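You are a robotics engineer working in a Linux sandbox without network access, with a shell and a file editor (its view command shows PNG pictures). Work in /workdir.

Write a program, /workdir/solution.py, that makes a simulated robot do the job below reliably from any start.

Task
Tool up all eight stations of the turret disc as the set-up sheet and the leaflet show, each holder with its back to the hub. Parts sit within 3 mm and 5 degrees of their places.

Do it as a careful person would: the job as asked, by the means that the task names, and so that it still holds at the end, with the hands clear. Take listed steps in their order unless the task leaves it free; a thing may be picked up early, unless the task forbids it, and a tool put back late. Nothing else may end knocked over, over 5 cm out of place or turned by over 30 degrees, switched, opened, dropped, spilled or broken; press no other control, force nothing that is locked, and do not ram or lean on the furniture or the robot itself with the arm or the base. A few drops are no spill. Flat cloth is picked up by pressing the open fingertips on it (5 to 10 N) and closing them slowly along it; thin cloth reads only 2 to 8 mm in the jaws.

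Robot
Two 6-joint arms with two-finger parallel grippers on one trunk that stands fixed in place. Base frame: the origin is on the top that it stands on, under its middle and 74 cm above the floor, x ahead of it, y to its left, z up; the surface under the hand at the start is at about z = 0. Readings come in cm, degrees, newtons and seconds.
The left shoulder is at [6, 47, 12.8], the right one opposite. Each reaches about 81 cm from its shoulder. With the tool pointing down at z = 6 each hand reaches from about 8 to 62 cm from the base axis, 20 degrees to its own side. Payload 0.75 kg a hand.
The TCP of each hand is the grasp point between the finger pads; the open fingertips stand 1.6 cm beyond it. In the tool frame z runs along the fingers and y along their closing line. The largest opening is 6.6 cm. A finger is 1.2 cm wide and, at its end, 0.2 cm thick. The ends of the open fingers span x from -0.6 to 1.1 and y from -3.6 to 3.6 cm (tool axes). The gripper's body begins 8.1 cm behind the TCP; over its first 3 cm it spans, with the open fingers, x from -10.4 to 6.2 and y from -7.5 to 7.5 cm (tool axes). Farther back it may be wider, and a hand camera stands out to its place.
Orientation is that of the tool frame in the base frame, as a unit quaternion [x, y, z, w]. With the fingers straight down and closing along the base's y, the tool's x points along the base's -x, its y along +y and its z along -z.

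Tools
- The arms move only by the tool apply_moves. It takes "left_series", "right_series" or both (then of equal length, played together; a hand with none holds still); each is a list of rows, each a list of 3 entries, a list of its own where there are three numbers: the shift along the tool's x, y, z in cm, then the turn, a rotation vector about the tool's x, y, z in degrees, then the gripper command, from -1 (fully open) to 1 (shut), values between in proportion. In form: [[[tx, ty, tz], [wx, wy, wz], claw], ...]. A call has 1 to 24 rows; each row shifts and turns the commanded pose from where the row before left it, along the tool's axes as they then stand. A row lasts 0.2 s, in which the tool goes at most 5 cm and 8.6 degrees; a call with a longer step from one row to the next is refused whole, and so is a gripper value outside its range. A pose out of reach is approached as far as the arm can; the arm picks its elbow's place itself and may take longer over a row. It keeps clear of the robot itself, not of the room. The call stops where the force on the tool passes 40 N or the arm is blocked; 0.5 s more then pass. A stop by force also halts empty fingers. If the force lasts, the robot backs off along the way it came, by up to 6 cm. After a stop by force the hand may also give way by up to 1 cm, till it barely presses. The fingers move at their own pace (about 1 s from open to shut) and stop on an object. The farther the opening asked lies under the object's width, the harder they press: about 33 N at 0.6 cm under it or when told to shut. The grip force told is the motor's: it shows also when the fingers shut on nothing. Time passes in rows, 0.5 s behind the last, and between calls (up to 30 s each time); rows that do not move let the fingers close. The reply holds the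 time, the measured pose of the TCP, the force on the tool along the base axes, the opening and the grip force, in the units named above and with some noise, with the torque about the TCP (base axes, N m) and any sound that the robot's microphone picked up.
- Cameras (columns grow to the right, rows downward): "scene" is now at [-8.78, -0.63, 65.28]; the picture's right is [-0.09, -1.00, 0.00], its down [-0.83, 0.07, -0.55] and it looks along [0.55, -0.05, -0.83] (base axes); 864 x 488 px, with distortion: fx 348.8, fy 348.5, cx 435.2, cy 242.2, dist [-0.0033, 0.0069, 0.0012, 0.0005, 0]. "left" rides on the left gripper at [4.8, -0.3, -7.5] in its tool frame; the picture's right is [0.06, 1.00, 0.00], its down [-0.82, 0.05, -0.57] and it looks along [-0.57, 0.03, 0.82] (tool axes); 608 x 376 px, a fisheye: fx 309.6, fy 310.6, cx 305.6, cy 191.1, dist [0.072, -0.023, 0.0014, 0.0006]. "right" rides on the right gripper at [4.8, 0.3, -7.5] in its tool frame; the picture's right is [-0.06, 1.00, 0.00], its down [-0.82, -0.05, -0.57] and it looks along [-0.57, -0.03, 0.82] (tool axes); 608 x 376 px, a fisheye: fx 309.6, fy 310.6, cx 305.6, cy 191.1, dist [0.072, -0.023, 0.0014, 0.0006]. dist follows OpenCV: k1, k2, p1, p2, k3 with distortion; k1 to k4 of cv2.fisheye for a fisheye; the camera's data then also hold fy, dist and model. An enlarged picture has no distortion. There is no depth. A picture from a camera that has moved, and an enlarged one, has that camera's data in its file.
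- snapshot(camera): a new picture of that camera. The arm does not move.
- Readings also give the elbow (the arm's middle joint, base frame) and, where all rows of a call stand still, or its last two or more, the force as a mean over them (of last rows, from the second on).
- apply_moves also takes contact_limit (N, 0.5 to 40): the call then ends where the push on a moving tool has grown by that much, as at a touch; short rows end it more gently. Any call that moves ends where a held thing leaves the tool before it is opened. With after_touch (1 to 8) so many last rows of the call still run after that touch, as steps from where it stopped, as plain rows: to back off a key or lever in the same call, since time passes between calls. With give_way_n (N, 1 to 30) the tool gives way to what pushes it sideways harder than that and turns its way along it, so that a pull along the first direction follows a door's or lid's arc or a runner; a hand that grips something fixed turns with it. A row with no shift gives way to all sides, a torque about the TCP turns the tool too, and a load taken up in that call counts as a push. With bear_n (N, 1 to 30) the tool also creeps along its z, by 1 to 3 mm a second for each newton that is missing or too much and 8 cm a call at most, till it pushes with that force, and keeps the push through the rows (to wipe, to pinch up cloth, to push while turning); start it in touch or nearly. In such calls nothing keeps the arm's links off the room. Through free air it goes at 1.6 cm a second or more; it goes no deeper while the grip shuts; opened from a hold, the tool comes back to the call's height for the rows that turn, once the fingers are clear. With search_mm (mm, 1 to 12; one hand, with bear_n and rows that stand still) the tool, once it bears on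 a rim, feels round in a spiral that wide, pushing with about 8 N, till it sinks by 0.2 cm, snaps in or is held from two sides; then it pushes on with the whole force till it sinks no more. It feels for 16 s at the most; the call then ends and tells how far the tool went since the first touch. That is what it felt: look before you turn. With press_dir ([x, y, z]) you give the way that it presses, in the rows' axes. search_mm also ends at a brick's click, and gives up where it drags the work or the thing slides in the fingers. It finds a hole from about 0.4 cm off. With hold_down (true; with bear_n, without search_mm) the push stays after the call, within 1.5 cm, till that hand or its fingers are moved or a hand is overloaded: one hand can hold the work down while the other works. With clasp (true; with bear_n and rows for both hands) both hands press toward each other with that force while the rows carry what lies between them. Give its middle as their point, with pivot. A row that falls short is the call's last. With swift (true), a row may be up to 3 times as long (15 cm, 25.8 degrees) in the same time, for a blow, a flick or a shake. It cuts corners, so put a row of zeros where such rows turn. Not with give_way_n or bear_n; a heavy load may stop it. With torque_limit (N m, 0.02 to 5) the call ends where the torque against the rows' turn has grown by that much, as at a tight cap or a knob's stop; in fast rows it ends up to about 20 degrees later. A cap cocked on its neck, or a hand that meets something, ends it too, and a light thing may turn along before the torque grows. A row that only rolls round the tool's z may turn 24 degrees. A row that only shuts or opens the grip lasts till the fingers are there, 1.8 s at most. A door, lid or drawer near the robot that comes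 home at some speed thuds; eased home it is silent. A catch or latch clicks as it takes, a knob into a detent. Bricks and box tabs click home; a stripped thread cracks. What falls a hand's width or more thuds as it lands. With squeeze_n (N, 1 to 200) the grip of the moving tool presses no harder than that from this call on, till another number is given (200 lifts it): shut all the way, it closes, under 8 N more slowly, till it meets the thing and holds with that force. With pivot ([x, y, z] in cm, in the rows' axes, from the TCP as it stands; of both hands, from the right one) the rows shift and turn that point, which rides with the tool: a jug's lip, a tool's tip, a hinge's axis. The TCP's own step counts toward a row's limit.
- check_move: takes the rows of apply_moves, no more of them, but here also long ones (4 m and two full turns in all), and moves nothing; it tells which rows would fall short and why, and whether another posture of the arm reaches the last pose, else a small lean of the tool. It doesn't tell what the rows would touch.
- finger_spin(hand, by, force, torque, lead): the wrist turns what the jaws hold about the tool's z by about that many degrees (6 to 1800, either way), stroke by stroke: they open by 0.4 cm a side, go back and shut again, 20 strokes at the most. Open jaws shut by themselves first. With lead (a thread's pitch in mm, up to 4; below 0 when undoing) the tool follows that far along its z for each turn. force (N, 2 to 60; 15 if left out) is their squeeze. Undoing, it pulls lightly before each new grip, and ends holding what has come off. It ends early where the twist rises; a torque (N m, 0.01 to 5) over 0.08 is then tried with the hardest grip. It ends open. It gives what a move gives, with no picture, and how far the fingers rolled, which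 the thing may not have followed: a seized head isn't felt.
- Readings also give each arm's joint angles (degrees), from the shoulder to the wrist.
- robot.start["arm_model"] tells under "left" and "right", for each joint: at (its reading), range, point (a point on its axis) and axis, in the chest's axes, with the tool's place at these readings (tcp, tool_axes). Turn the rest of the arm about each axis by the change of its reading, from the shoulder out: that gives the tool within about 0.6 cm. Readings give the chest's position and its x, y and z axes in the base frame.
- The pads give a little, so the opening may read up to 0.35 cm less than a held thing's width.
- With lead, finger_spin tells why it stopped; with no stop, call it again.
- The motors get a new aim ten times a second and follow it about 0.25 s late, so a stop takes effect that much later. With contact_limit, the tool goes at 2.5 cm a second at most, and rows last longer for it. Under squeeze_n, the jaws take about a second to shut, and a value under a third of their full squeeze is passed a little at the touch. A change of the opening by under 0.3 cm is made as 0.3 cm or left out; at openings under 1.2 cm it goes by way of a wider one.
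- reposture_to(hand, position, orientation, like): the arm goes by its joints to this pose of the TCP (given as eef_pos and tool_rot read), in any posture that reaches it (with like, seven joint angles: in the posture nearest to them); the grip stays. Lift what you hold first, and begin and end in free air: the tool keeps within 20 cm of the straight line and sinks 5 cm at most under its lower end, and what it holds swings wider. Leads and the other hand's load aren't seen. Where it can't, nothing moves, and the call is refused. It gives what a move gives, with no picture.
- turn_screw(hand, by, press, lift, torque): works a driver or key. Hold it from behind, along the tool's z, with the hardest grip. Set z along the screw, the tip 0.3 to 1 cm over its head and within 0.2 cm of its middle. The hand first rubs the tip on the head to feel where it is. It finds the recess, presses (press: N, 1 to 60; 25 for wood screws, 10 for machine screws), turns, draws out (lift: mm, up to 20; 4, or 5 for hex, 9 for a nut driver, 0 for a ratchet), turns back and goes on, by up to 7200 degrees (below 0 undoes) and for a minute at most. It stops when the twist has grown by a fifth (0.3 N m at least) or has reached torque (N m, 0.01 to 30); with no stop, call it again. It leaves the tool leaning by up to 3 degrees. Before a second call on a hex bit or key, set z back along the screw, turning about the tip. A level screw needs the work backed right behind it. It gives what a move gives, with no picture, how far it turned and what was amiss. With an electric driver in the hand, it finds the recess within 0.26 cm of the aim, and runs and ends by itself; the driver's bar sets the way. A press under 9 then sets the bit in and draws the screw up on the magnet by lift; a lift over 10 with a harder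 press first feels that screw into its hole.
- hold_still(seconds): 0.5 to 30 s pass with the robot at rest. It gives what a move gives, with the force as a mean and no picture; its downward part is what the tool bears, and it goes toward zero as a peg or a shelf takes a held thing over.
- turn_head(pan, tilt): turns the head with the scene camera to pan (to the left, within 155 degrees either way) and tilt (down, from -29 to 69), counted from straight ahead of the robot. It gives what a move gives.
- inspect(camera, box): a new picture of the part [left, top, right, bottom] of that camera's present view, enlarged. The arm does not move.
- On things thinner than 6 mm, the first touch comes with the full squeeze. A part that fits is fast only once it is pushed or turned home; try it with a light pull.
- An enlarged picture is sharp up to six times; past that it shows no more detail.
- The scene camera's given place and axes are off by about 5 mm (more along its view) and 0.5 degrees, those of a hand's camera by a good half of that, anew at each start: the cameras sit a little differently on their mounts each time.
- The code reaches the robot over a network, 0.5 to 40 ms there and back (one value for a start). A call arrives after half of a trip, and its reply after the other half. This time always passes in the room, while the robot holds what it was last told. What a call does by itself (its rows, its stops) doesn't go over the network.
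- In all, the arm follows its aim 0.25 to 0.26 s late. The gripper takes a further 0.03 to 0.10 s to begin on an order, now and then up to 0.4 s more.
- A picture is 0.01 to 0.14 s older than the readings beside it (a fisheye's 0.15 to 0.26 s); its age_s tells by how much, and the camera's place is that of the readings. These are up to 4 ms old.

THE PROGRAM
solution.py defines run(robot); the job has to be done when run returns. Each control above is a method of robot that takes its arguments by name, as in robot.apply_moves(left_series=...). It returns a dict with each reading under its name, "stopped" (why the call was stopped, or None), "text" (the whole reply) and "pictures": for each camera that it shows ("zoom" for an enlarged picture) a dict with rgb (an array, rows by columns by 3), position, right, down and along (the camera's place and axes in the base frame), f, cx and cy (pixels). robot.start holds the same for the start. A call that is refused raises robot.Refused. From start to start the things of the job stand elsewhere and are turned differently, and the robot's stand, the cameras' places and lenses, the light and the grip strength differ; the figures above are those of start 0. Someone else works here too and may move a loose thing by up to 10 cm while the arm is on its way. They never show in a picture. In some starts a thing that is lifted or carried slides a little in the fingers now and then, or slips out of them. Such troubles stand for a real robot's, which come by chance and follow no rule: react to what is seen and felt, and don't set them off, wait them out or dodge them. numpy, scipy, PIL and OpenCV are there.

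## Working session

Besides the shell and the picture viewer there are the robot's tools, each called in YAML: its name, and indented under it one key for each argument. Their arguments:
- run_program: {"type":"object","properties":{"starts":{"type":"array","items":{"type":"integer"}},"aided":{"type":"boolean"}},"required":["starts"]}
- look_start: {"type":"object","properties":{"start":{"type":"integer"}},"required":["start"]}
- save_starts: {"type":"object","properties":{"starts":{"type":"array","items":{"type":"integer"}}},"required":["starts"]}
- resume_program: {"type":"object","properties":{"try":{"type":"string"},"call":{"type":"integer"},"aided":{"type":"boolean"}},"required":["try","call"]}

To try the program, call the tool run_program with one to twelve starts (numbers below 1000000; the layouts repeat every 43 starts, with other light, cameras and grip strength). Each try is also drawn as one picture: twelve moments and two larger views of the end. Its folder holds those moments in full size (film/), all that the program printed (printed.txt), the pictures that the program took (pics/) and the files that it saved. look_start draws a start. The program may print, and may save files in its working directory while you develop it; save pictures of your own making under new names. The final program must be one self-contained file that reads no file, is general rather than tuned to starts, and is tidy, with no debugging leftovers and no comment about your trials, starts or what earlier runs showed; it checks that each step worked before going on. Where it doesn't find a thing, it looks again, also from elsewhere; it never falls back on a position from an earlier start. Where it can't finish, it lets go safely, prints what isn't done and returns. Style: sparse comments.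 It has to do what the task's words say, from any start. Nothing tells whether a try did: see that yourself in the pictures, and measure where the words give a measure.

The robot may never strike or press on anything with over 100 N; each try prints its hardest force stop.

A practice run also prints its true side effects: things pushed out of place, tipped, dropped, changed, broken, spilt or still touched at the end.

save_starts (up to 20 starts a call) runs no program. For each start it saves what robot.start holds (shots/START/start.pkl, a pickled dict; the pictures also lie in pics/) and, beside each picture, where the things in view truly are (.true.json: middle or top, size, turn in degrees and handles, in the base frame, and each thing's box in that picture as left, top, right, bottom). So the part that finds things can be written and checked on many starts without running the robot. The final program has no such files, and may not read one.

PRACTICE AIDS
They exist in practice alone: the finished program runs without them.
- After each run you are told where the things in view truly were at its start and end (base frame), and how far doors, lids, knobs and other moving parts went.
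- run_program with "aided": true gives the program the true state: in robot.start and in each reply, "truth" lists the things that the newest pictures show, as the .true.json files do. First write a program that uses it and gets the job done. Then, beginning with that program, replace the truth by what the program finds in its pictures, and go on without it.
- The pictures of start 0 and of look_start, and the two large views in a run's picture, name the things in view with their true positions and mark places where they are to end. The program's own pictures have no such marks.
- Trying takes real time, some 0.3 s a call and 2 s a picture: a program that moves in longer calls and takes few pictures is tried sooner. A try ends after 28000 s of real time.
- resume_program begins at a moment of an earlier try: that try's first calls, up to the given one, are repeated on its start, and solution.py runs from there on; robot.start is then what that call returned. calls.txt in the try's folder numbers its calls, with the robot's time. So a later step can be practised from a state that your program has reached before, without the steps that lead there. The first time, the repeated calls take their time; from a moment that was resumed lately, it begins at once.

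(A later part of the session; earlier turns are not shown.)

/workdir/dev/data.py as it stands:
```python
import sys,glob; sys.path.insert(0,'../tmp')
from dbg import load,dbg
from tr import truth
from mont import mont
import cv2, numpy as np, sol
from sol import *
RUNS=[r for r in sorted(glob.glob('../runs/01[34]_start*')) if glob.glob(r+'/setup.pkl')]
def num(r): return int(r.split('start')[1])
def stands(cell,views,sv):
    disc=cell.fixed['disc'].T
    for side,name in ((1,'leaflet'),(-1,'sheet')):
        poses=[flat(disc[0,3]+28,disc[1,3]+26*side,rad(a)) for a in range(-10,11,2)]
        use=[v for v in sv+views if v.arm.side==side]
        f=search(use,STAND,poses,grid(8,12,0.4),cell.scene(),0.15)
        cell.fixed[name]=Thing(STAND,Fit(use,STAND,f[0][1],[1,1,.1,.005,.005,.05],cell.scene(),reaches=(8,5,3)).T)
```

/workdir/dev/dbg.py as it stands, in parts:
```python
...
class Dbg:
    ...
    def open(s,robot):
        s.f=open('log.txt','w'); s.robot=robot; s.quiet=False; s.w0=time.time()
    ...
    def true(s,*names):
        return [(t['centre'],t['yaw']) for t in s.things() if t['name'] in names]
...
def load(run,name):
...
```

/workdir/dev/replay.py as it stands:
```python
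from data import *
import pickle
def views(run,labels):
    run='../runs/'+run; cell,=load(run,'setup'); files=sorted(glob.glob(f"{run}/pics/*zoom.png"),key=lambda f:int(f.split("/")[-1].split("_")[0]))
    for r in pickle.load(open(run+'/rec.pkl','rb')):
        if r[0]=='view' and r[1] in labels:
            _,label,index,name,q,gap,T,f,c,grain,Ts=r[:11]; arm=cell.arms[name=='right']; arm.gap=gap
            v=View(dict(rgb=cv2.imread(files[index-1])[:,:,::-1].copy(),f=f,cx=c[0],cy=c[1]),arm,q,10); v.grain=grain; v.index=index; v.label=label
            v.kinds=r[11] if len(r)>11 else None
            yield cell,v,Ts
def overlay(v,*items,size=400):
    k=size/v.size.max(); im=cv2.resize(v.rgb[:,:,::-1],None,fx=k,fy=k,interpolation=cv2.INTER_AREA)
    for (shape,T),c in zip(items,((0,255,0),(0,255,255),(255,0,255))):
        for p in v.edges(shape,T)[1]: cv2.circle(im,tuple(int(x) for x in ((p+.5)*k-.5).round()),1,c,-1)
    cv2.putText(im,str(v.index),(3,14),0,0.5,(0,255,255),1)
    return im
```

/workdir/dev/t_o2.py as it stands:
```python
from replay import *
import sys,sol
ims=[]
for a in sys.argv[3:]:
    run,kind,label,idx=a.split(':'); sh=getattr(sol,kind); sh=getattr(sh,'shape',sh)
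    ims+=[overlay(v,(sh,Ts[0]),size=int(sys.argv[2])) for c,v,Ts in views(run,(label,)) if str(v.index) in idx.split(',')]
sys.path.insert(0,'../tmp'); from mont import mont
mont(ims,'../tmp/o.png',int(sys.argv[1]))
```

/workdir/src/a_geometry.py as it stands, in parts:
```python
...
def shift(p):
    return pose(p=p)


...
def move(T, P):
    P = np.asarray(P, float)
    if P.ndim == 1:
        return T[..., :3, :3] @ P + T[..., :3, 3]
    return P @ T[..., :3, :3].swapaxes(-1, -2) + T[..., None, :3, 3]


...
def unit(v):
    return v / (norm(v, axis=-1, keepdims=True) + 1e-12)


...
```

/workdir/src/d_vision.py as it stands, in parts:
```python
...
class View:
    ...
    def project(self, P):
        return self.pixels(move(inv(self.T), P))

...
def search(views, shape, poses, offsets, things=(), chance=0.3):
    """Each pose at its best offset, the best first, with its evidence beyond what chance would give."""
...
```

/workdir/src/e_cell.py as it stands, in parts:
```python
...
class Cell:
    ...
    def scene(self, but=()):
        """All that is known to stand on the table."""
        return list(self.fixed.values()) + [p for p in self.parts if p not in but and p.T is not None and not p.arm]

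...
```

View /workdir/tmp/o.png

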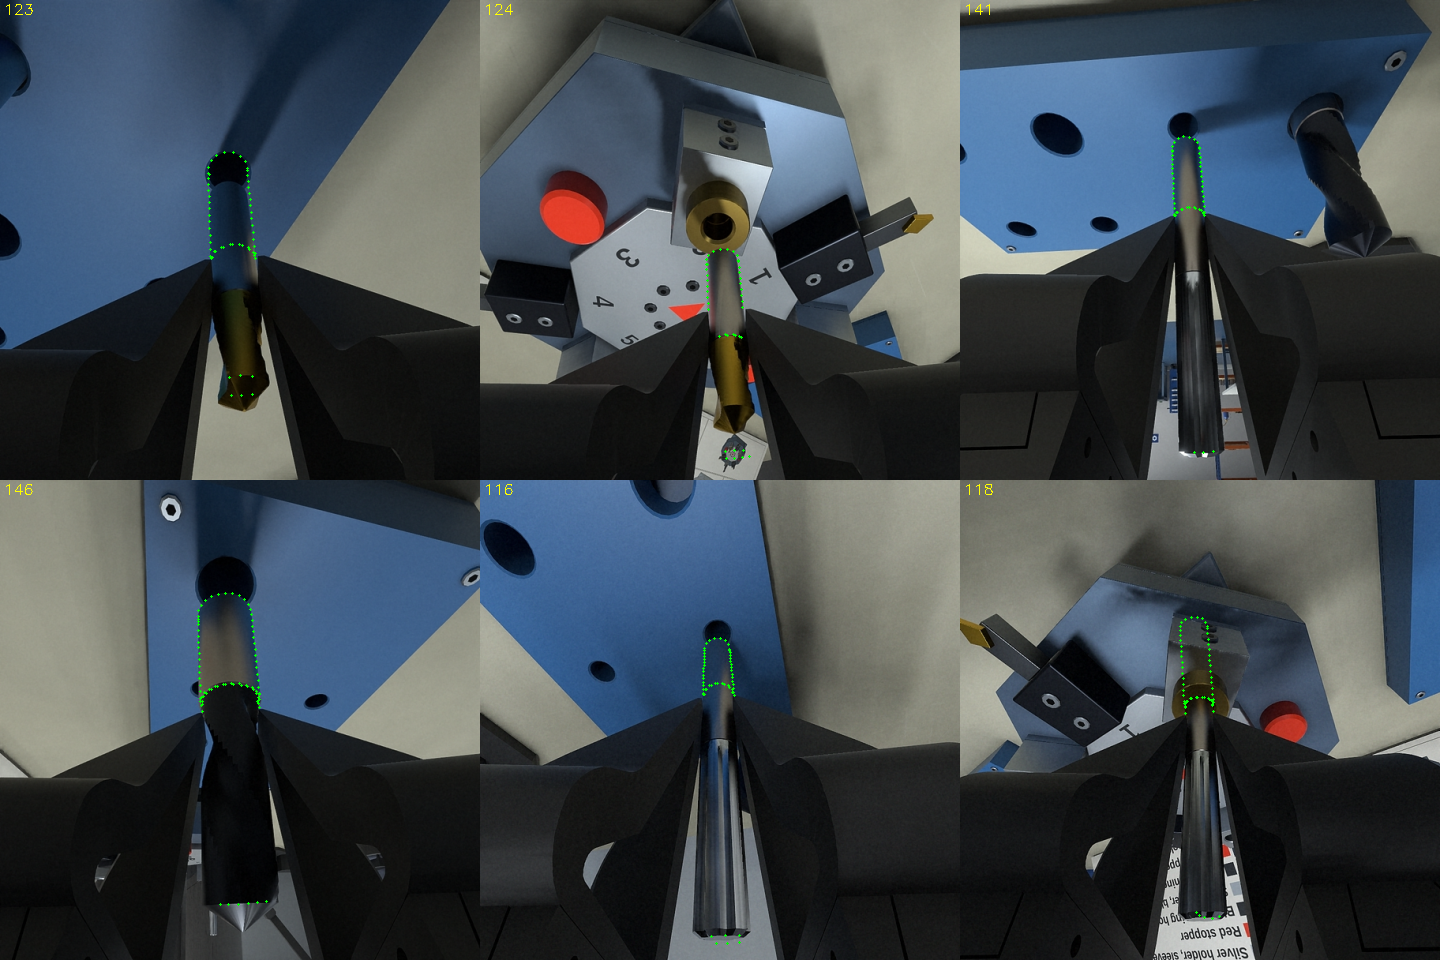

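```bash
cd /workdir/dev && cat > t_dr3.py <<'E'
from replay import *
import sys,sol
ims=[]
for a in ['028_start30:GOLD_DRILL:loose:122','028_start30:REAMER:loose:140','028_start30:BLACK_DRILL:loose:145']:
    run,kind,label,idx=a.split(':'); k=getattr(sol,kind)
    for c,v,Ts in views(run,(label,)):
        if v.index!=int(idx): continue
        T=Ts[0]; print(kind,T[:3,3],deg(T[:2,2]))
        eye=move(inv(T),v.T[:3,3]); front=unit(eye*[1,1,0]); side=np.cross(Z,front)
        L=k.shape.skin[:,2].max()+k.depth
        u=v.project(move(T,k.shape.skin)); lo=(u.min(0)-[70,15]).astype(int).clip(0); hi=(u.max(0)+[70,25]).astype(int)
        s=760/(hi[1]-lo[1]); im=cv2.resize((255*(v.rgb[lo[1]:hi[1],lo[0]:hi[0],::-1]/255)**0.6).astype(np.uint8),None,fx=s,fy=s,interpolation=cv2.INTER_CUBIC)
        px=lambda P:tuple(int(x) for x in (v.project(move(T,P))-lo+.5)*s)
        for h in np.arange(3,L+.01,0.5):
            P=(h-k.depth)*Z+k.shank*front; cv2.circle(im,px(P),2,(0,255,0),-1); 
            if h%1==0: cv2.putText(im,f'{h:.0f}',px(P+1.3*k.shank*side),0,0.5,(0,255,255),1)
            for sg in(1,-1): cv2.circle(im,px((h-k.depth)*Z+sg*k.shank*side),1,(0,0,255),-1)
        cv2.circle(im,px((L-k.depth)*Z),3,(255,0,255),-1)
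        ims.append(im[:760])
cv2.imwrite('../tmp/o.png',np.hstack([np.pad(i,((0,760-len(i)),(0,0),(0,0))) for i in ims]))
E
OPENBLAS_NUM_THREADS=1 python3 t_dr3.py
```

```text
GOLD_DRILL [ 25.51 -29.42   3.37] [0.1  0.07]
REAMER [ 32.82 -29.06   3.42] [-0.7   0.09]
BLACK_DRILL [ 32.24 -34.69   2.98] [ 0.41 -1.22]
```

View /workdir/tmp/o.png

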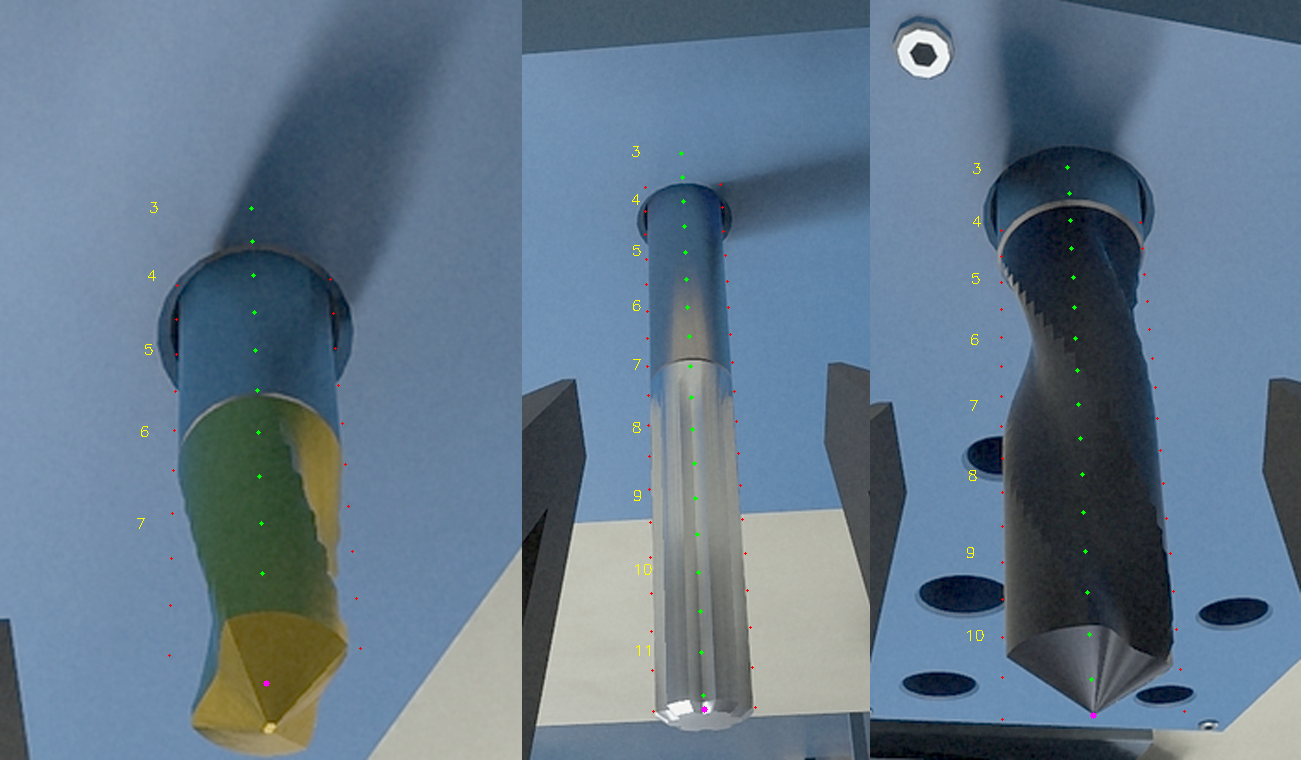

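```bash
cd /workdir && python3 - <<'E'
import json,glob
seen=set()
for f in sorted(glob.glob('shots/*/pics/*scene.true.json'))[:30]:
    t=json.load(open(f)); t=t['things'] if isinstance(t,dict) else t
    for x in t:
        if x['name'].split()[0] in('gold','long','thick','brass','red'):
            k=(x['name'],str(x.get('size')))
            if k not in seen: seen.add(k); print({a:b for a,b in x.items() if a!='box'})
E
```

```text
{'name': 'red station stopper', 'centre': [28.9, -56.4, 2.4], 'size': [3.0, 3.0, 4.8], 'yaw': 138.0, 'tilt': 180, 'foot_top_z': [0.0, 4.8]}
{'name': 'brass sleeve', 'centre': [4.5, -19.8, 1.9], 'size': [2.7, 2.7, 3.8], 'yaw': -5.0, 'tilt': 0, 'foot_top_z': [0.0, 3.8]}
{'name': 'gold spot drill', 'centre': [25.5, -39.0, 4.3], 'size': [1.2, 1.2, 7.8], 'yaw': -90.0, 'tilt': 0, 'foot_top_z': [0.4, 8.2]}
{'name': 'long reamer', 'centre': [32.5, -39.0, 6.2], 'size': [1.2, 1.2, 11.5], 'yaw': -90.0, 'tilt': 0, 'foot_top_z': [0.4, 11.9]}
{'name': 'thick black drill', 'centre': [32.5, -45.0, 5.7], 'size': [2.0, 2.0, 10.5], 'yaw': -90.0, 'tilt': 0, 'foot_top_z': [0.4, 10.9]}
```

```bash
cd /workdir/dev && cat > t_dr4.py <<'E'
from replay import *
import sys,sol
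ims=[]
for a in ['028_start17:GOLD_DRILL:109','028_start30:GOLD_DRILL:139','028_start17:REAMER:116','028_start30:BLACK_DRILL:149','028_start17:BLACK_DRILL:121']:
    run,kind,idx=a.split(':'); k=getattr(sol,kind)
    for c,v,Ts in [x for x in views(run,('host',)) if x[1].index==int(idx)][-1:]:
        T=Ts[0]@(shift([BORE_X,0,0.62]) if k is BLACK_DRILL else shift(-2.98*Z))
        eye=move(inv(T),v.T[:3,3]); front=unit(eye*[1,1,0]); side=np.cross(Z,front)
        L=k.shape.skin[:,2].max()+k.depth
        u=v.project(move(T,k.shape.skin[k.shape.skin[:,2]+k.depth>2.5]+k.depth*Z)); lo=(u.min(0)-[25,15]).astype(int).clip(0); hi=(u.max(0)+[25,15]).astype(int)
        s=700/(hi[1]-lo[1]); im=cv2.resize((255*(v.rgb[lo[1]:hi[1],lo[0]:hi[0],::-1]/255)**0.6).astype(np.uint8),None,fx=s,fy=s,interpolation=cv2.INTER_CUBIC)
        px=lambda P:tuple(int(x) for x in (v.project(move(T,P))-lo+.5)*s)
        for h in np.arange(3,L+.01,0.5):
            P=h*Z+k.shank*front; cv2.circle(im,px(P),2,(0,255,0),-1); 
            if h%1==0: cv2.putText(im,f'{h:.0f}',px(P+1.3*k.shank*side),0,0.5,(0,255,255),1)
            for sg in(1,-1): cv2.circle(im,px(h*Z+sg*k.shank*side),1,(0,0,255),-1)
        cv2.circle(im,px(L*Z),3,(255,0,255),-1)
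        ims.append(im[:700])
im=np.hstack([np.pad(i,((0,700-len(i)),(0,0),(0,0))) for i in ims]); cv2.imwrite('../tmp/o.png',im); print(im.shape)
E
OPENBLAS_NUM_THREADS=1 python3 t_dr4.py
```

```text
(700, 1835, 3)
```

View /workdir/tmp/o.png

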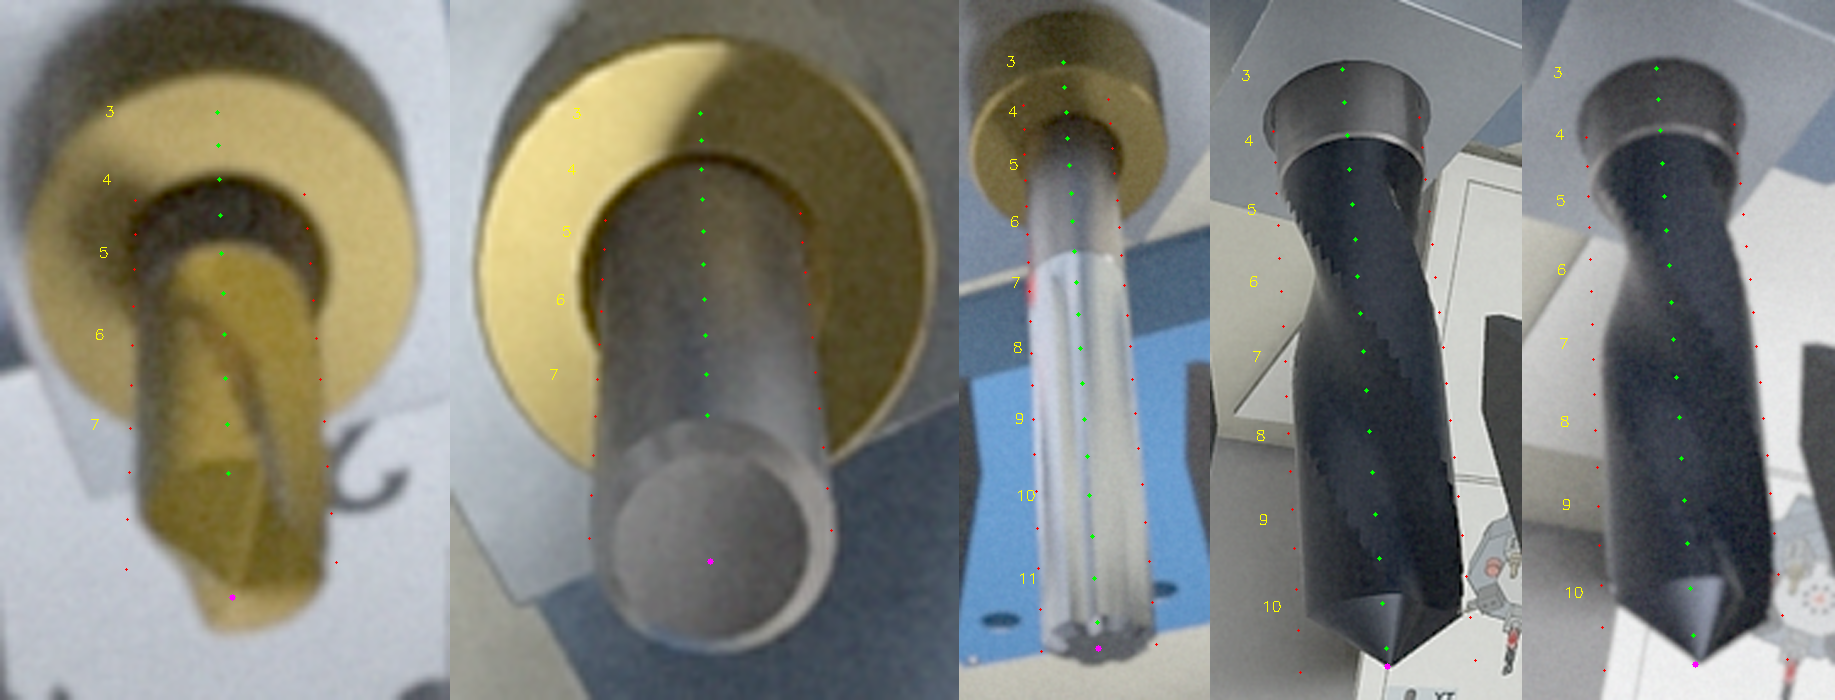

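```bash
cd /workdir && cat > tmp/slips.py <<'E'
import re,sys,glob,numpy as np
for f in sorted(glob.glob(sys.argv[1]+'/log.txt')):
    prev=''; w=''
    for l in open(f):
        if ' grip ' in l: w=l.split('grip')[1].split()[0]
        m=re.search(r'see held (\S+) (\d+) d\[(.*?)\]\[(.*?)\] (\S+) true (\w+).*t(\d+)',l)
        if m and m[6] not in('gold','long','thick') and w not in('1.6',):
            d=np.array(m[3].split(),float); r=np.array(m[4].split(),float)
            if np.hypot(d[0],d[2])>0.45 or abs(r).max()>3.5: print(f.split('/')[1][4:],l[:16],m[6],w,m[1],d,r,m[5],m[7],'after',prev)
        k=re.search(r'\]\s+(PLAN|push|grip|TROUBLE)',l)
        if k: prev=k[1]
        if 'left the tool' in l and 'TROUBLE' in l: print(f.split('/')[1][4:],l[:16],'DROP')
E
python3 tmp/slips.py 'runs/028*' | sed 's/  */ /g' | head -40
```

```text
start3 [ 241 c163 p39] DROP
start3 [ 435 c304 p60] black 3.56 0.72 [-0.36 -0.04 0.76] [ 2.4 -4.8 -0.1] 97.6 99 after grip
start30 [ 643 c490 p88] DROP
start5 [ 493 c370 p64] silve 4.48 0.65 [-0.03 0.78 -0.2 ] [-92.3 -1.8 154.5] 0.7 1 after grip
start6 [ 520 c360 p61] silve 3.58 0.68 [-0.1 -0.01 0.5 ] [ 0.3 0.5 -0.2] 0.9 1 after PLAN
```

```bash
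cd /workdir && tmp/lg 028_start5 '' 150 | grep -A16 'PLAN SLV [25]' | head -34; echo; tmp/lg 028_start3 '' 200 | grep -A16 'PLAN SLV 5' | head -12
```

```text
[475 c353 p62] PLAN SLV 2 at [6.4 26.1 2.7], ln 1, yaw 58 cost 3.3 left w4.5 lean31 c1.3
[480 c357 p63] see loose 0.63 155 29.1 d[0.07 -0.08 0.32][0.4 0.1 -0.3] true silve [6.2, 26.4, 3.3] y58.0 t0
[487 c364 p63] grip 4.48 4.42 [0.03 -0. 0.] [-0.09 0.41 -0.03] d[-0.07 -0.01 -0.08][0.1 0.2 -0.1] [-0.2 -1.9 2.1 -0.11 -0.06 -0.01]
[493 c370 p64] see held 0.65 123 d[-0.03 0.78 -0.2][-92.3 -1.8 154.5] 0.7 true silve [6.2, 26.6, 7.9] y58.0 t1
[493 c370 p64] PLAN SLV 2 at [6.5 26. 7.7], ln 1, yaw -122 cost 9.3 left > right w3.6 lean75 c0.2
[501 c375 p65] see held 0.58 123 d[0. -0. 0.][0. -0.1 -0.] 98.1 true silve [17.7, -4.4, 14.8] y9.0 t98
[509 c380 p66] see offered 0.66 132 d[-0.56 0.52 0.92][-38.8 173.7 -23.4] true silve [17.7, -4.4, 14.8] y9.0 t98
[509 c380 p66] PLAN SLV 2 at [17.7 -5.1 14.9], ln 98, yaw -172 cost 9.5 left > right w3.6 lean43 c0.5
[519 c387 p67] see held 0.55 123 d[0.06 -0. -0.06][0.1 0.5 -0.3] 136.1 true silve [14.8, -0.7, 21.1] y-18.0 t136
[519 c387 p67] no way right True [-10. -38. 105. -0. 75. 0.] [71. -9. 110. 29. 37. 88.]
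[519 c387 p67] TROUBLE the right arm finds no way
[523 c391 p68] see held 0.54 123 d[-0. -0. -0.][0. -0. -0.] 136.2 true silve [14.8, -0.7, 21.1] y-18.0 t136
[523 c391 p68] PLAN SLV 5 at [14.8 -1.1 21.1], ln 136, yaw 162 cost 3.6 left
[533 c395 p69] see held 0.7 124 d[-0.05 -0.02 0.1][0. -0.1 0.6] 0.6 true silve [46.5, 0.4, 11.7] y180.0 t0
[546 c408 p69] push (0, 0) 2.9
[550 c412 p70] see held 0.67 125 d[-0. 0.02 -0.06][-0.9 -1. -0.2] 1.3 true silve [46.4, 0.7, 11.6] y180.0 t2
[558 c420 p70] push (0, 0) 2.85
[561 c424 p71] see held 0.68 125 d[-0.01 0. -0.02][-0.1 -0.4 -0.1] 0.2 true silve [46.5, 0.6, 11.8] y180.0 t0
[569 c431 p71] push (0.17, 0) 2.91
[571 c434 p72] see held 0.67 125 d[-0. 0. -0.][-0. -0.3 -0.] 0.5 true silve [46.4, 0.4, 11.8] y-180.0 t1
[580 c442 p72] push (-0.17, 0) 2.86
[582 c445 p73] see held 0.66 124 d[-0. 0. -0.02][-0. -0.2 0.] 0.3 true silve [46.5, 0.8, 11.7] y180.0 t1
[597 c459 p73] push (0, 0.17) 2.8
[599 c462 p74] see held 0.67 120 d[-0.01 0.01 -0.01][-0. -0.5 -0.2] 0.4 true silve [46.3, 0.6, 11.8] y-180.0 t1
[608 c470 p74] push (0, -0.17) 2.86
[610 c473 p75] see held 0.68 119 d[-0.01 0. -0.][-0. -0.3 0.] 0.4 true silve [46.8, 0.7, 11.6] y180.0 t1
[619 c481 p75] push (0.33, 0) 2.88
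[622 c485 p76] see held 0.68 119 d[0.01 -0. -0.01][0.1 0. -0.1] 0.4 true silve [46.4, 0.2, 11.8] y180.0 t1
[631 c493 p76] push (-0.33, 0) 2.84
--
[639 c501 p77] PLAN SLV 5 at [46.8 0.2 11.5], ln 1, yaw -0 cost 8.3 left
[641 c504 p78] see held 0.68 119 d[0. -0. 0.01][0. 0. -0.] 0.2 true silve [46.5, 0.6, 11.7] y-180.0 t1
[648 c511 p78] push (0, 0) 2.85
[651 c514 p79] see held 0.67 119 d[0. 0. -0.01][0. -0. -0.1] 0.2 true silve [46.5, 0.6, 11.9] y-180.0 t1

[656 c482 p81] PLAN SLV 5 at [41.7 28.9 4.1], ln 2, yaw -90 cost 9.5 left w3.6 lean43 c1.1
[670 c488 p82] see loose 0.19 143 -7.1 d[0.89 1.89 -0.08][-1.9 -6.8 179.5] true silve [35.0, 29.1, 3.9] y-90.0 t0
[670 c488 p82] TROUBLE the SLV is not where it was
[679 c500 p85] PLAN SLV 5 at [34.6 29. 3.8], ln 0, yaw -90 cost 9.6 left w3.6 lean45 c1.2
[685 c504 p86] see loose 0.74 151 20.8 d[0.12 -0.16 -0.04][0.4 -0.4 0.2] true silve [35.0, 29.1, 3.9] y-90.0 t0
[692 c511 p86] grip 3.58 3.6 [0.03 0.05 0.02] [0.07 0.05 0.13] d[0.13 -0.08 0.01][-0.1 -0.2 -0.] [-4.9 0.4 0.6 -0.01 -0.02 0.07]
[699 c518 p87] see held 0.71 129 d[0.07 -0.01 -0.14][-0.2 -0.5 -0.1] 0.6 true silve [35.0, 29.0, 8.5] y-90.0 t0
[699 c518 p87] PLAN SLV 5 at [34.7 28.8 8.5], ln 1, yaw -90 cost 8.0 left
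[711 c523 p88] see held 0.64 128 d[0.01 0.01 0.01][-0.2 0.4 -0.2] 0.3 true silve [46.2, -4.9, 11.7] y0.0 t0
[719 c531 p88] STOP left [-64.3 56.5 31.1 42.5 73.5 113.] time_s: 719.0
[719 c531 p88] TROUBLE the left arm stopped: stopped in row 3 (left hand): the force on the tool passed its limit at 40 N (the readings are from after the stop); the commanded pose is now the measured
[722 c535 p89] see held 0.64 129 d[-0.01 0.01 -0.05][-0.1 -0.7 -0.2] 1.3 true silve [46.8, -5.1, 9.0] y0.0 t1
```

```bash
cd /workdir && tmp/lg 028_start9 '' 150 | sed -n 9,44p
```

```text
[223 c158 p38] in hole 0.1 1.0
[228 c164 p39] seat 0.78 143 d[-0.01 -0. -0.1][-0. -0. -0.1] true black [40.0, 13.1, 7.0] y45.0 t0
[228 c164 p39] PLAN BLK 4 at [13.9 20.9 1.7], ln 90, yaw -56 cost 7.1 left w1.6 lean15 c1.5 > right w3.6 lean88 c0.5
[237 c169 p40] see loose 0.75 151 31.9 d[0.11 -0. 0.1][0.5 -0.1 -0.2] true black [14.8, 21.0, 1.8] y-56.0 t90
[244 c176 p40] grip 1.6 1.58 [0.07 -0.02 0.08] [-0.05 0. 0.07] d[-0.09 -0.03 -0.14][-0.1 -0.1 -0.1] [2.5 -2.1 7.3 0.18 0.21 -0.06]
[246 c178 p41] see held 0.74 146 d[-0.97 0.13 1.14][0.8 -65.3 1.8] 155.7 true black [15.1, 21.5, 5.3] y-58.0 t158
[246 c178 p41] PLAN BLK 4 at [14.4 21.5 5.1], ln 156, yaw -58 cost 5.9 left > right w3.6 lean112 c0.8
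[258 c184 p42] see held 0.33 139 d[-2.32 0.12 2.54][-1.4 -8.2 0.] 81.3 true black [16.7, 2.8, 22.7] y-173.0 t87
[268 c189 p43] see offered 0.31 171 d[-0.82 -0.43 -0.44][-0.2 7.3 -8.1] true black [16.7, 2.8, 22.8] y-173.0 t87
[268 c189 p43] PLAN BLK 4 at [17. 2.2 23.1], ln 82, yaw -43 cost 6.0 left > right w3.6 lean87 c0.7
[279 c197 p44] see held 0.4 95 d[-0.83 -0.04 -0.1][0.7 -25. -9.] 83.0 true black [14.5, 0.5, 16.9] y-27.0 t90
[279 c197 p44] PLAN BLK 4 at [13.6 -0.1 17.1], ln 83, yaw -36 cost 5.3 left > right w3.6 lean93 c0.2
[290 c203 p45] see held 0.3 92 d[-0.03 -0. -0.01][0. -0.3 -0.] 123.1 true black [15.8, -3.9, 14.9] y-66.0 t122
[290 c203 p45] no way right True [-10. -38. 105. 0. 75. -0.] [59. 14. 154. 150. 82. -163.]
[290 c203 p45] TROUBLE the right arm finds no way
[295 c207 p46] see held 0.3 95 d[-0.01 -0. -0.][0. -0.2 -0.] 123.1 true black [15.8, -3.9, 14.9] y-67.0 t122
[295 c207 p46] PLAN BLK 4 at [15. -4.3 14.9], ln 123, yaw -75 cost 5.7 left > right w3.6 lean57 c0.6
[302 c212 p47] see held 0.48 93 d[-0.02 -0. -0.01][0. -0.2 -0.] 85.7 true black [15.5, 0.3, 20.0] y160.0 t80
[309 c216 p48] see offered 0.64 185 d[-0.24 0.27 -0.22][-6.5 3.7 12.] true black [15.5, 0.3, 20.0] y160.0 t80
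[309 c216 p48] PLAN BLK 4 at [14.9 -0.2 20.3], ln 86, yaw 180 cost 5.8 left > right w3.6 lean68 c0.7
[318 c223 p49] see held 0.51 65 d[-0.53 0.08 -1.07][-1.2 19.2 -6.7] 104.4 true black [20.9, -0.8, 18.0] y-126.0 t94
[318 c223 p49] PLAN BLK 4 at [21.1 -0.6 18.4], ln 104, yaw -98 cost 6.6 left > right w3.6 lean110 c0.8
[329 c229 p50] see held 0.53 63 d[-0.07 -0.04 -0.][0.2 -0.3 0.1] 80.9 true black [16.6, 2.8, 22.8] y-177.0 t87
[338 c234 p51] see offered 0.28 162 d[-0.73 -0.18 -0.28][2. -8.5 -2.3] true black [16.6, 2.8, 22.9] y-177.0 t87
[338 c234 p51] PLAN BLK 4 at [14.8 3.1 23.], ln 81, yaw -129 cost 6.7 left > right w3.6 lean68 c0.9
[355 c243 p52] see held 0.5 64 d[0. 0.03 -0.1][-0.1 0.1 -0.1] 97.0 true black [22.7, -0.4, 19.7] y-179.0 t76
[363 c247 p53] see offered 0.29 161 d[1.04 -0.01 0.59][-2.2 -8.9 1.2] true black [22.9, -0.4, 19.9] y-179.0 t76
[363 c247 p53] PLAN BLK 4 at [22.7 0.2 20.4], ln 97, yaw -152 cost 6.6 left > right w1.2 lean80 c0.5
[371 c254 p54] see held 0.55 63 d[0.01 -0.03 -0.06][0.5 0.2 0.2] 94.0 true black [15.8, 0.3, 20.1] y156.0 t79
[378 c258 p55] see offered 0.28 161 d[-0.54 0.04 -0.09][-3. -1.6 5.8] true black [15.8, 0.3, 20.1] y156.0 t79
[378 c258 p55] PLAN BLK 4 at [15.9 0.8 20.6], ln 94, yaw -157 cost 6.7 left > right w3.6 lean89 c0.7
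[392 c266 p56] see held 0.56 61 d[-0.09 -0.03 -0.01][0.3 0.6 -0.2] 74.3 true black [14.5, 0.6, 17.0] y-23.0 t92
[400 c271 p57] see offered 0.25 165 d[0.03 -0.05 -0.47][3.1 -0.9 -6.5] true black [14.5, 0.6, 17.1] y-23.0 t92
[400 c271 p57] PLAN BLK 4 at [12.8 1. 16.7], ln 74, yaw -60 cost 6.6 left > right w3.6 lean79 c0.4
[417 c280 p58] see held 0.56 61 d[-0.01 0.02 -0.05][-0.2 0.6 0.1] 95.2 true black [15.5, 0.3, 19.8] y157.0 t79
[425 c285 p59] see offered 0.33 198 d[0.69 -0.15 0.14][-4.2 -7.4 9.3] true black [15.5, 0.3, 19.9] y157.0 t79
```

```bash
cd /workdir/dev && OPENBLAS_NUM_THREADS=1 python3 t_o2.py 3 420 028_start9:BLACK:held:41,42,44,49 028_start5:SILVER:held:64 028_start5:SILVER:loose:63
```

```text
(no output)
```

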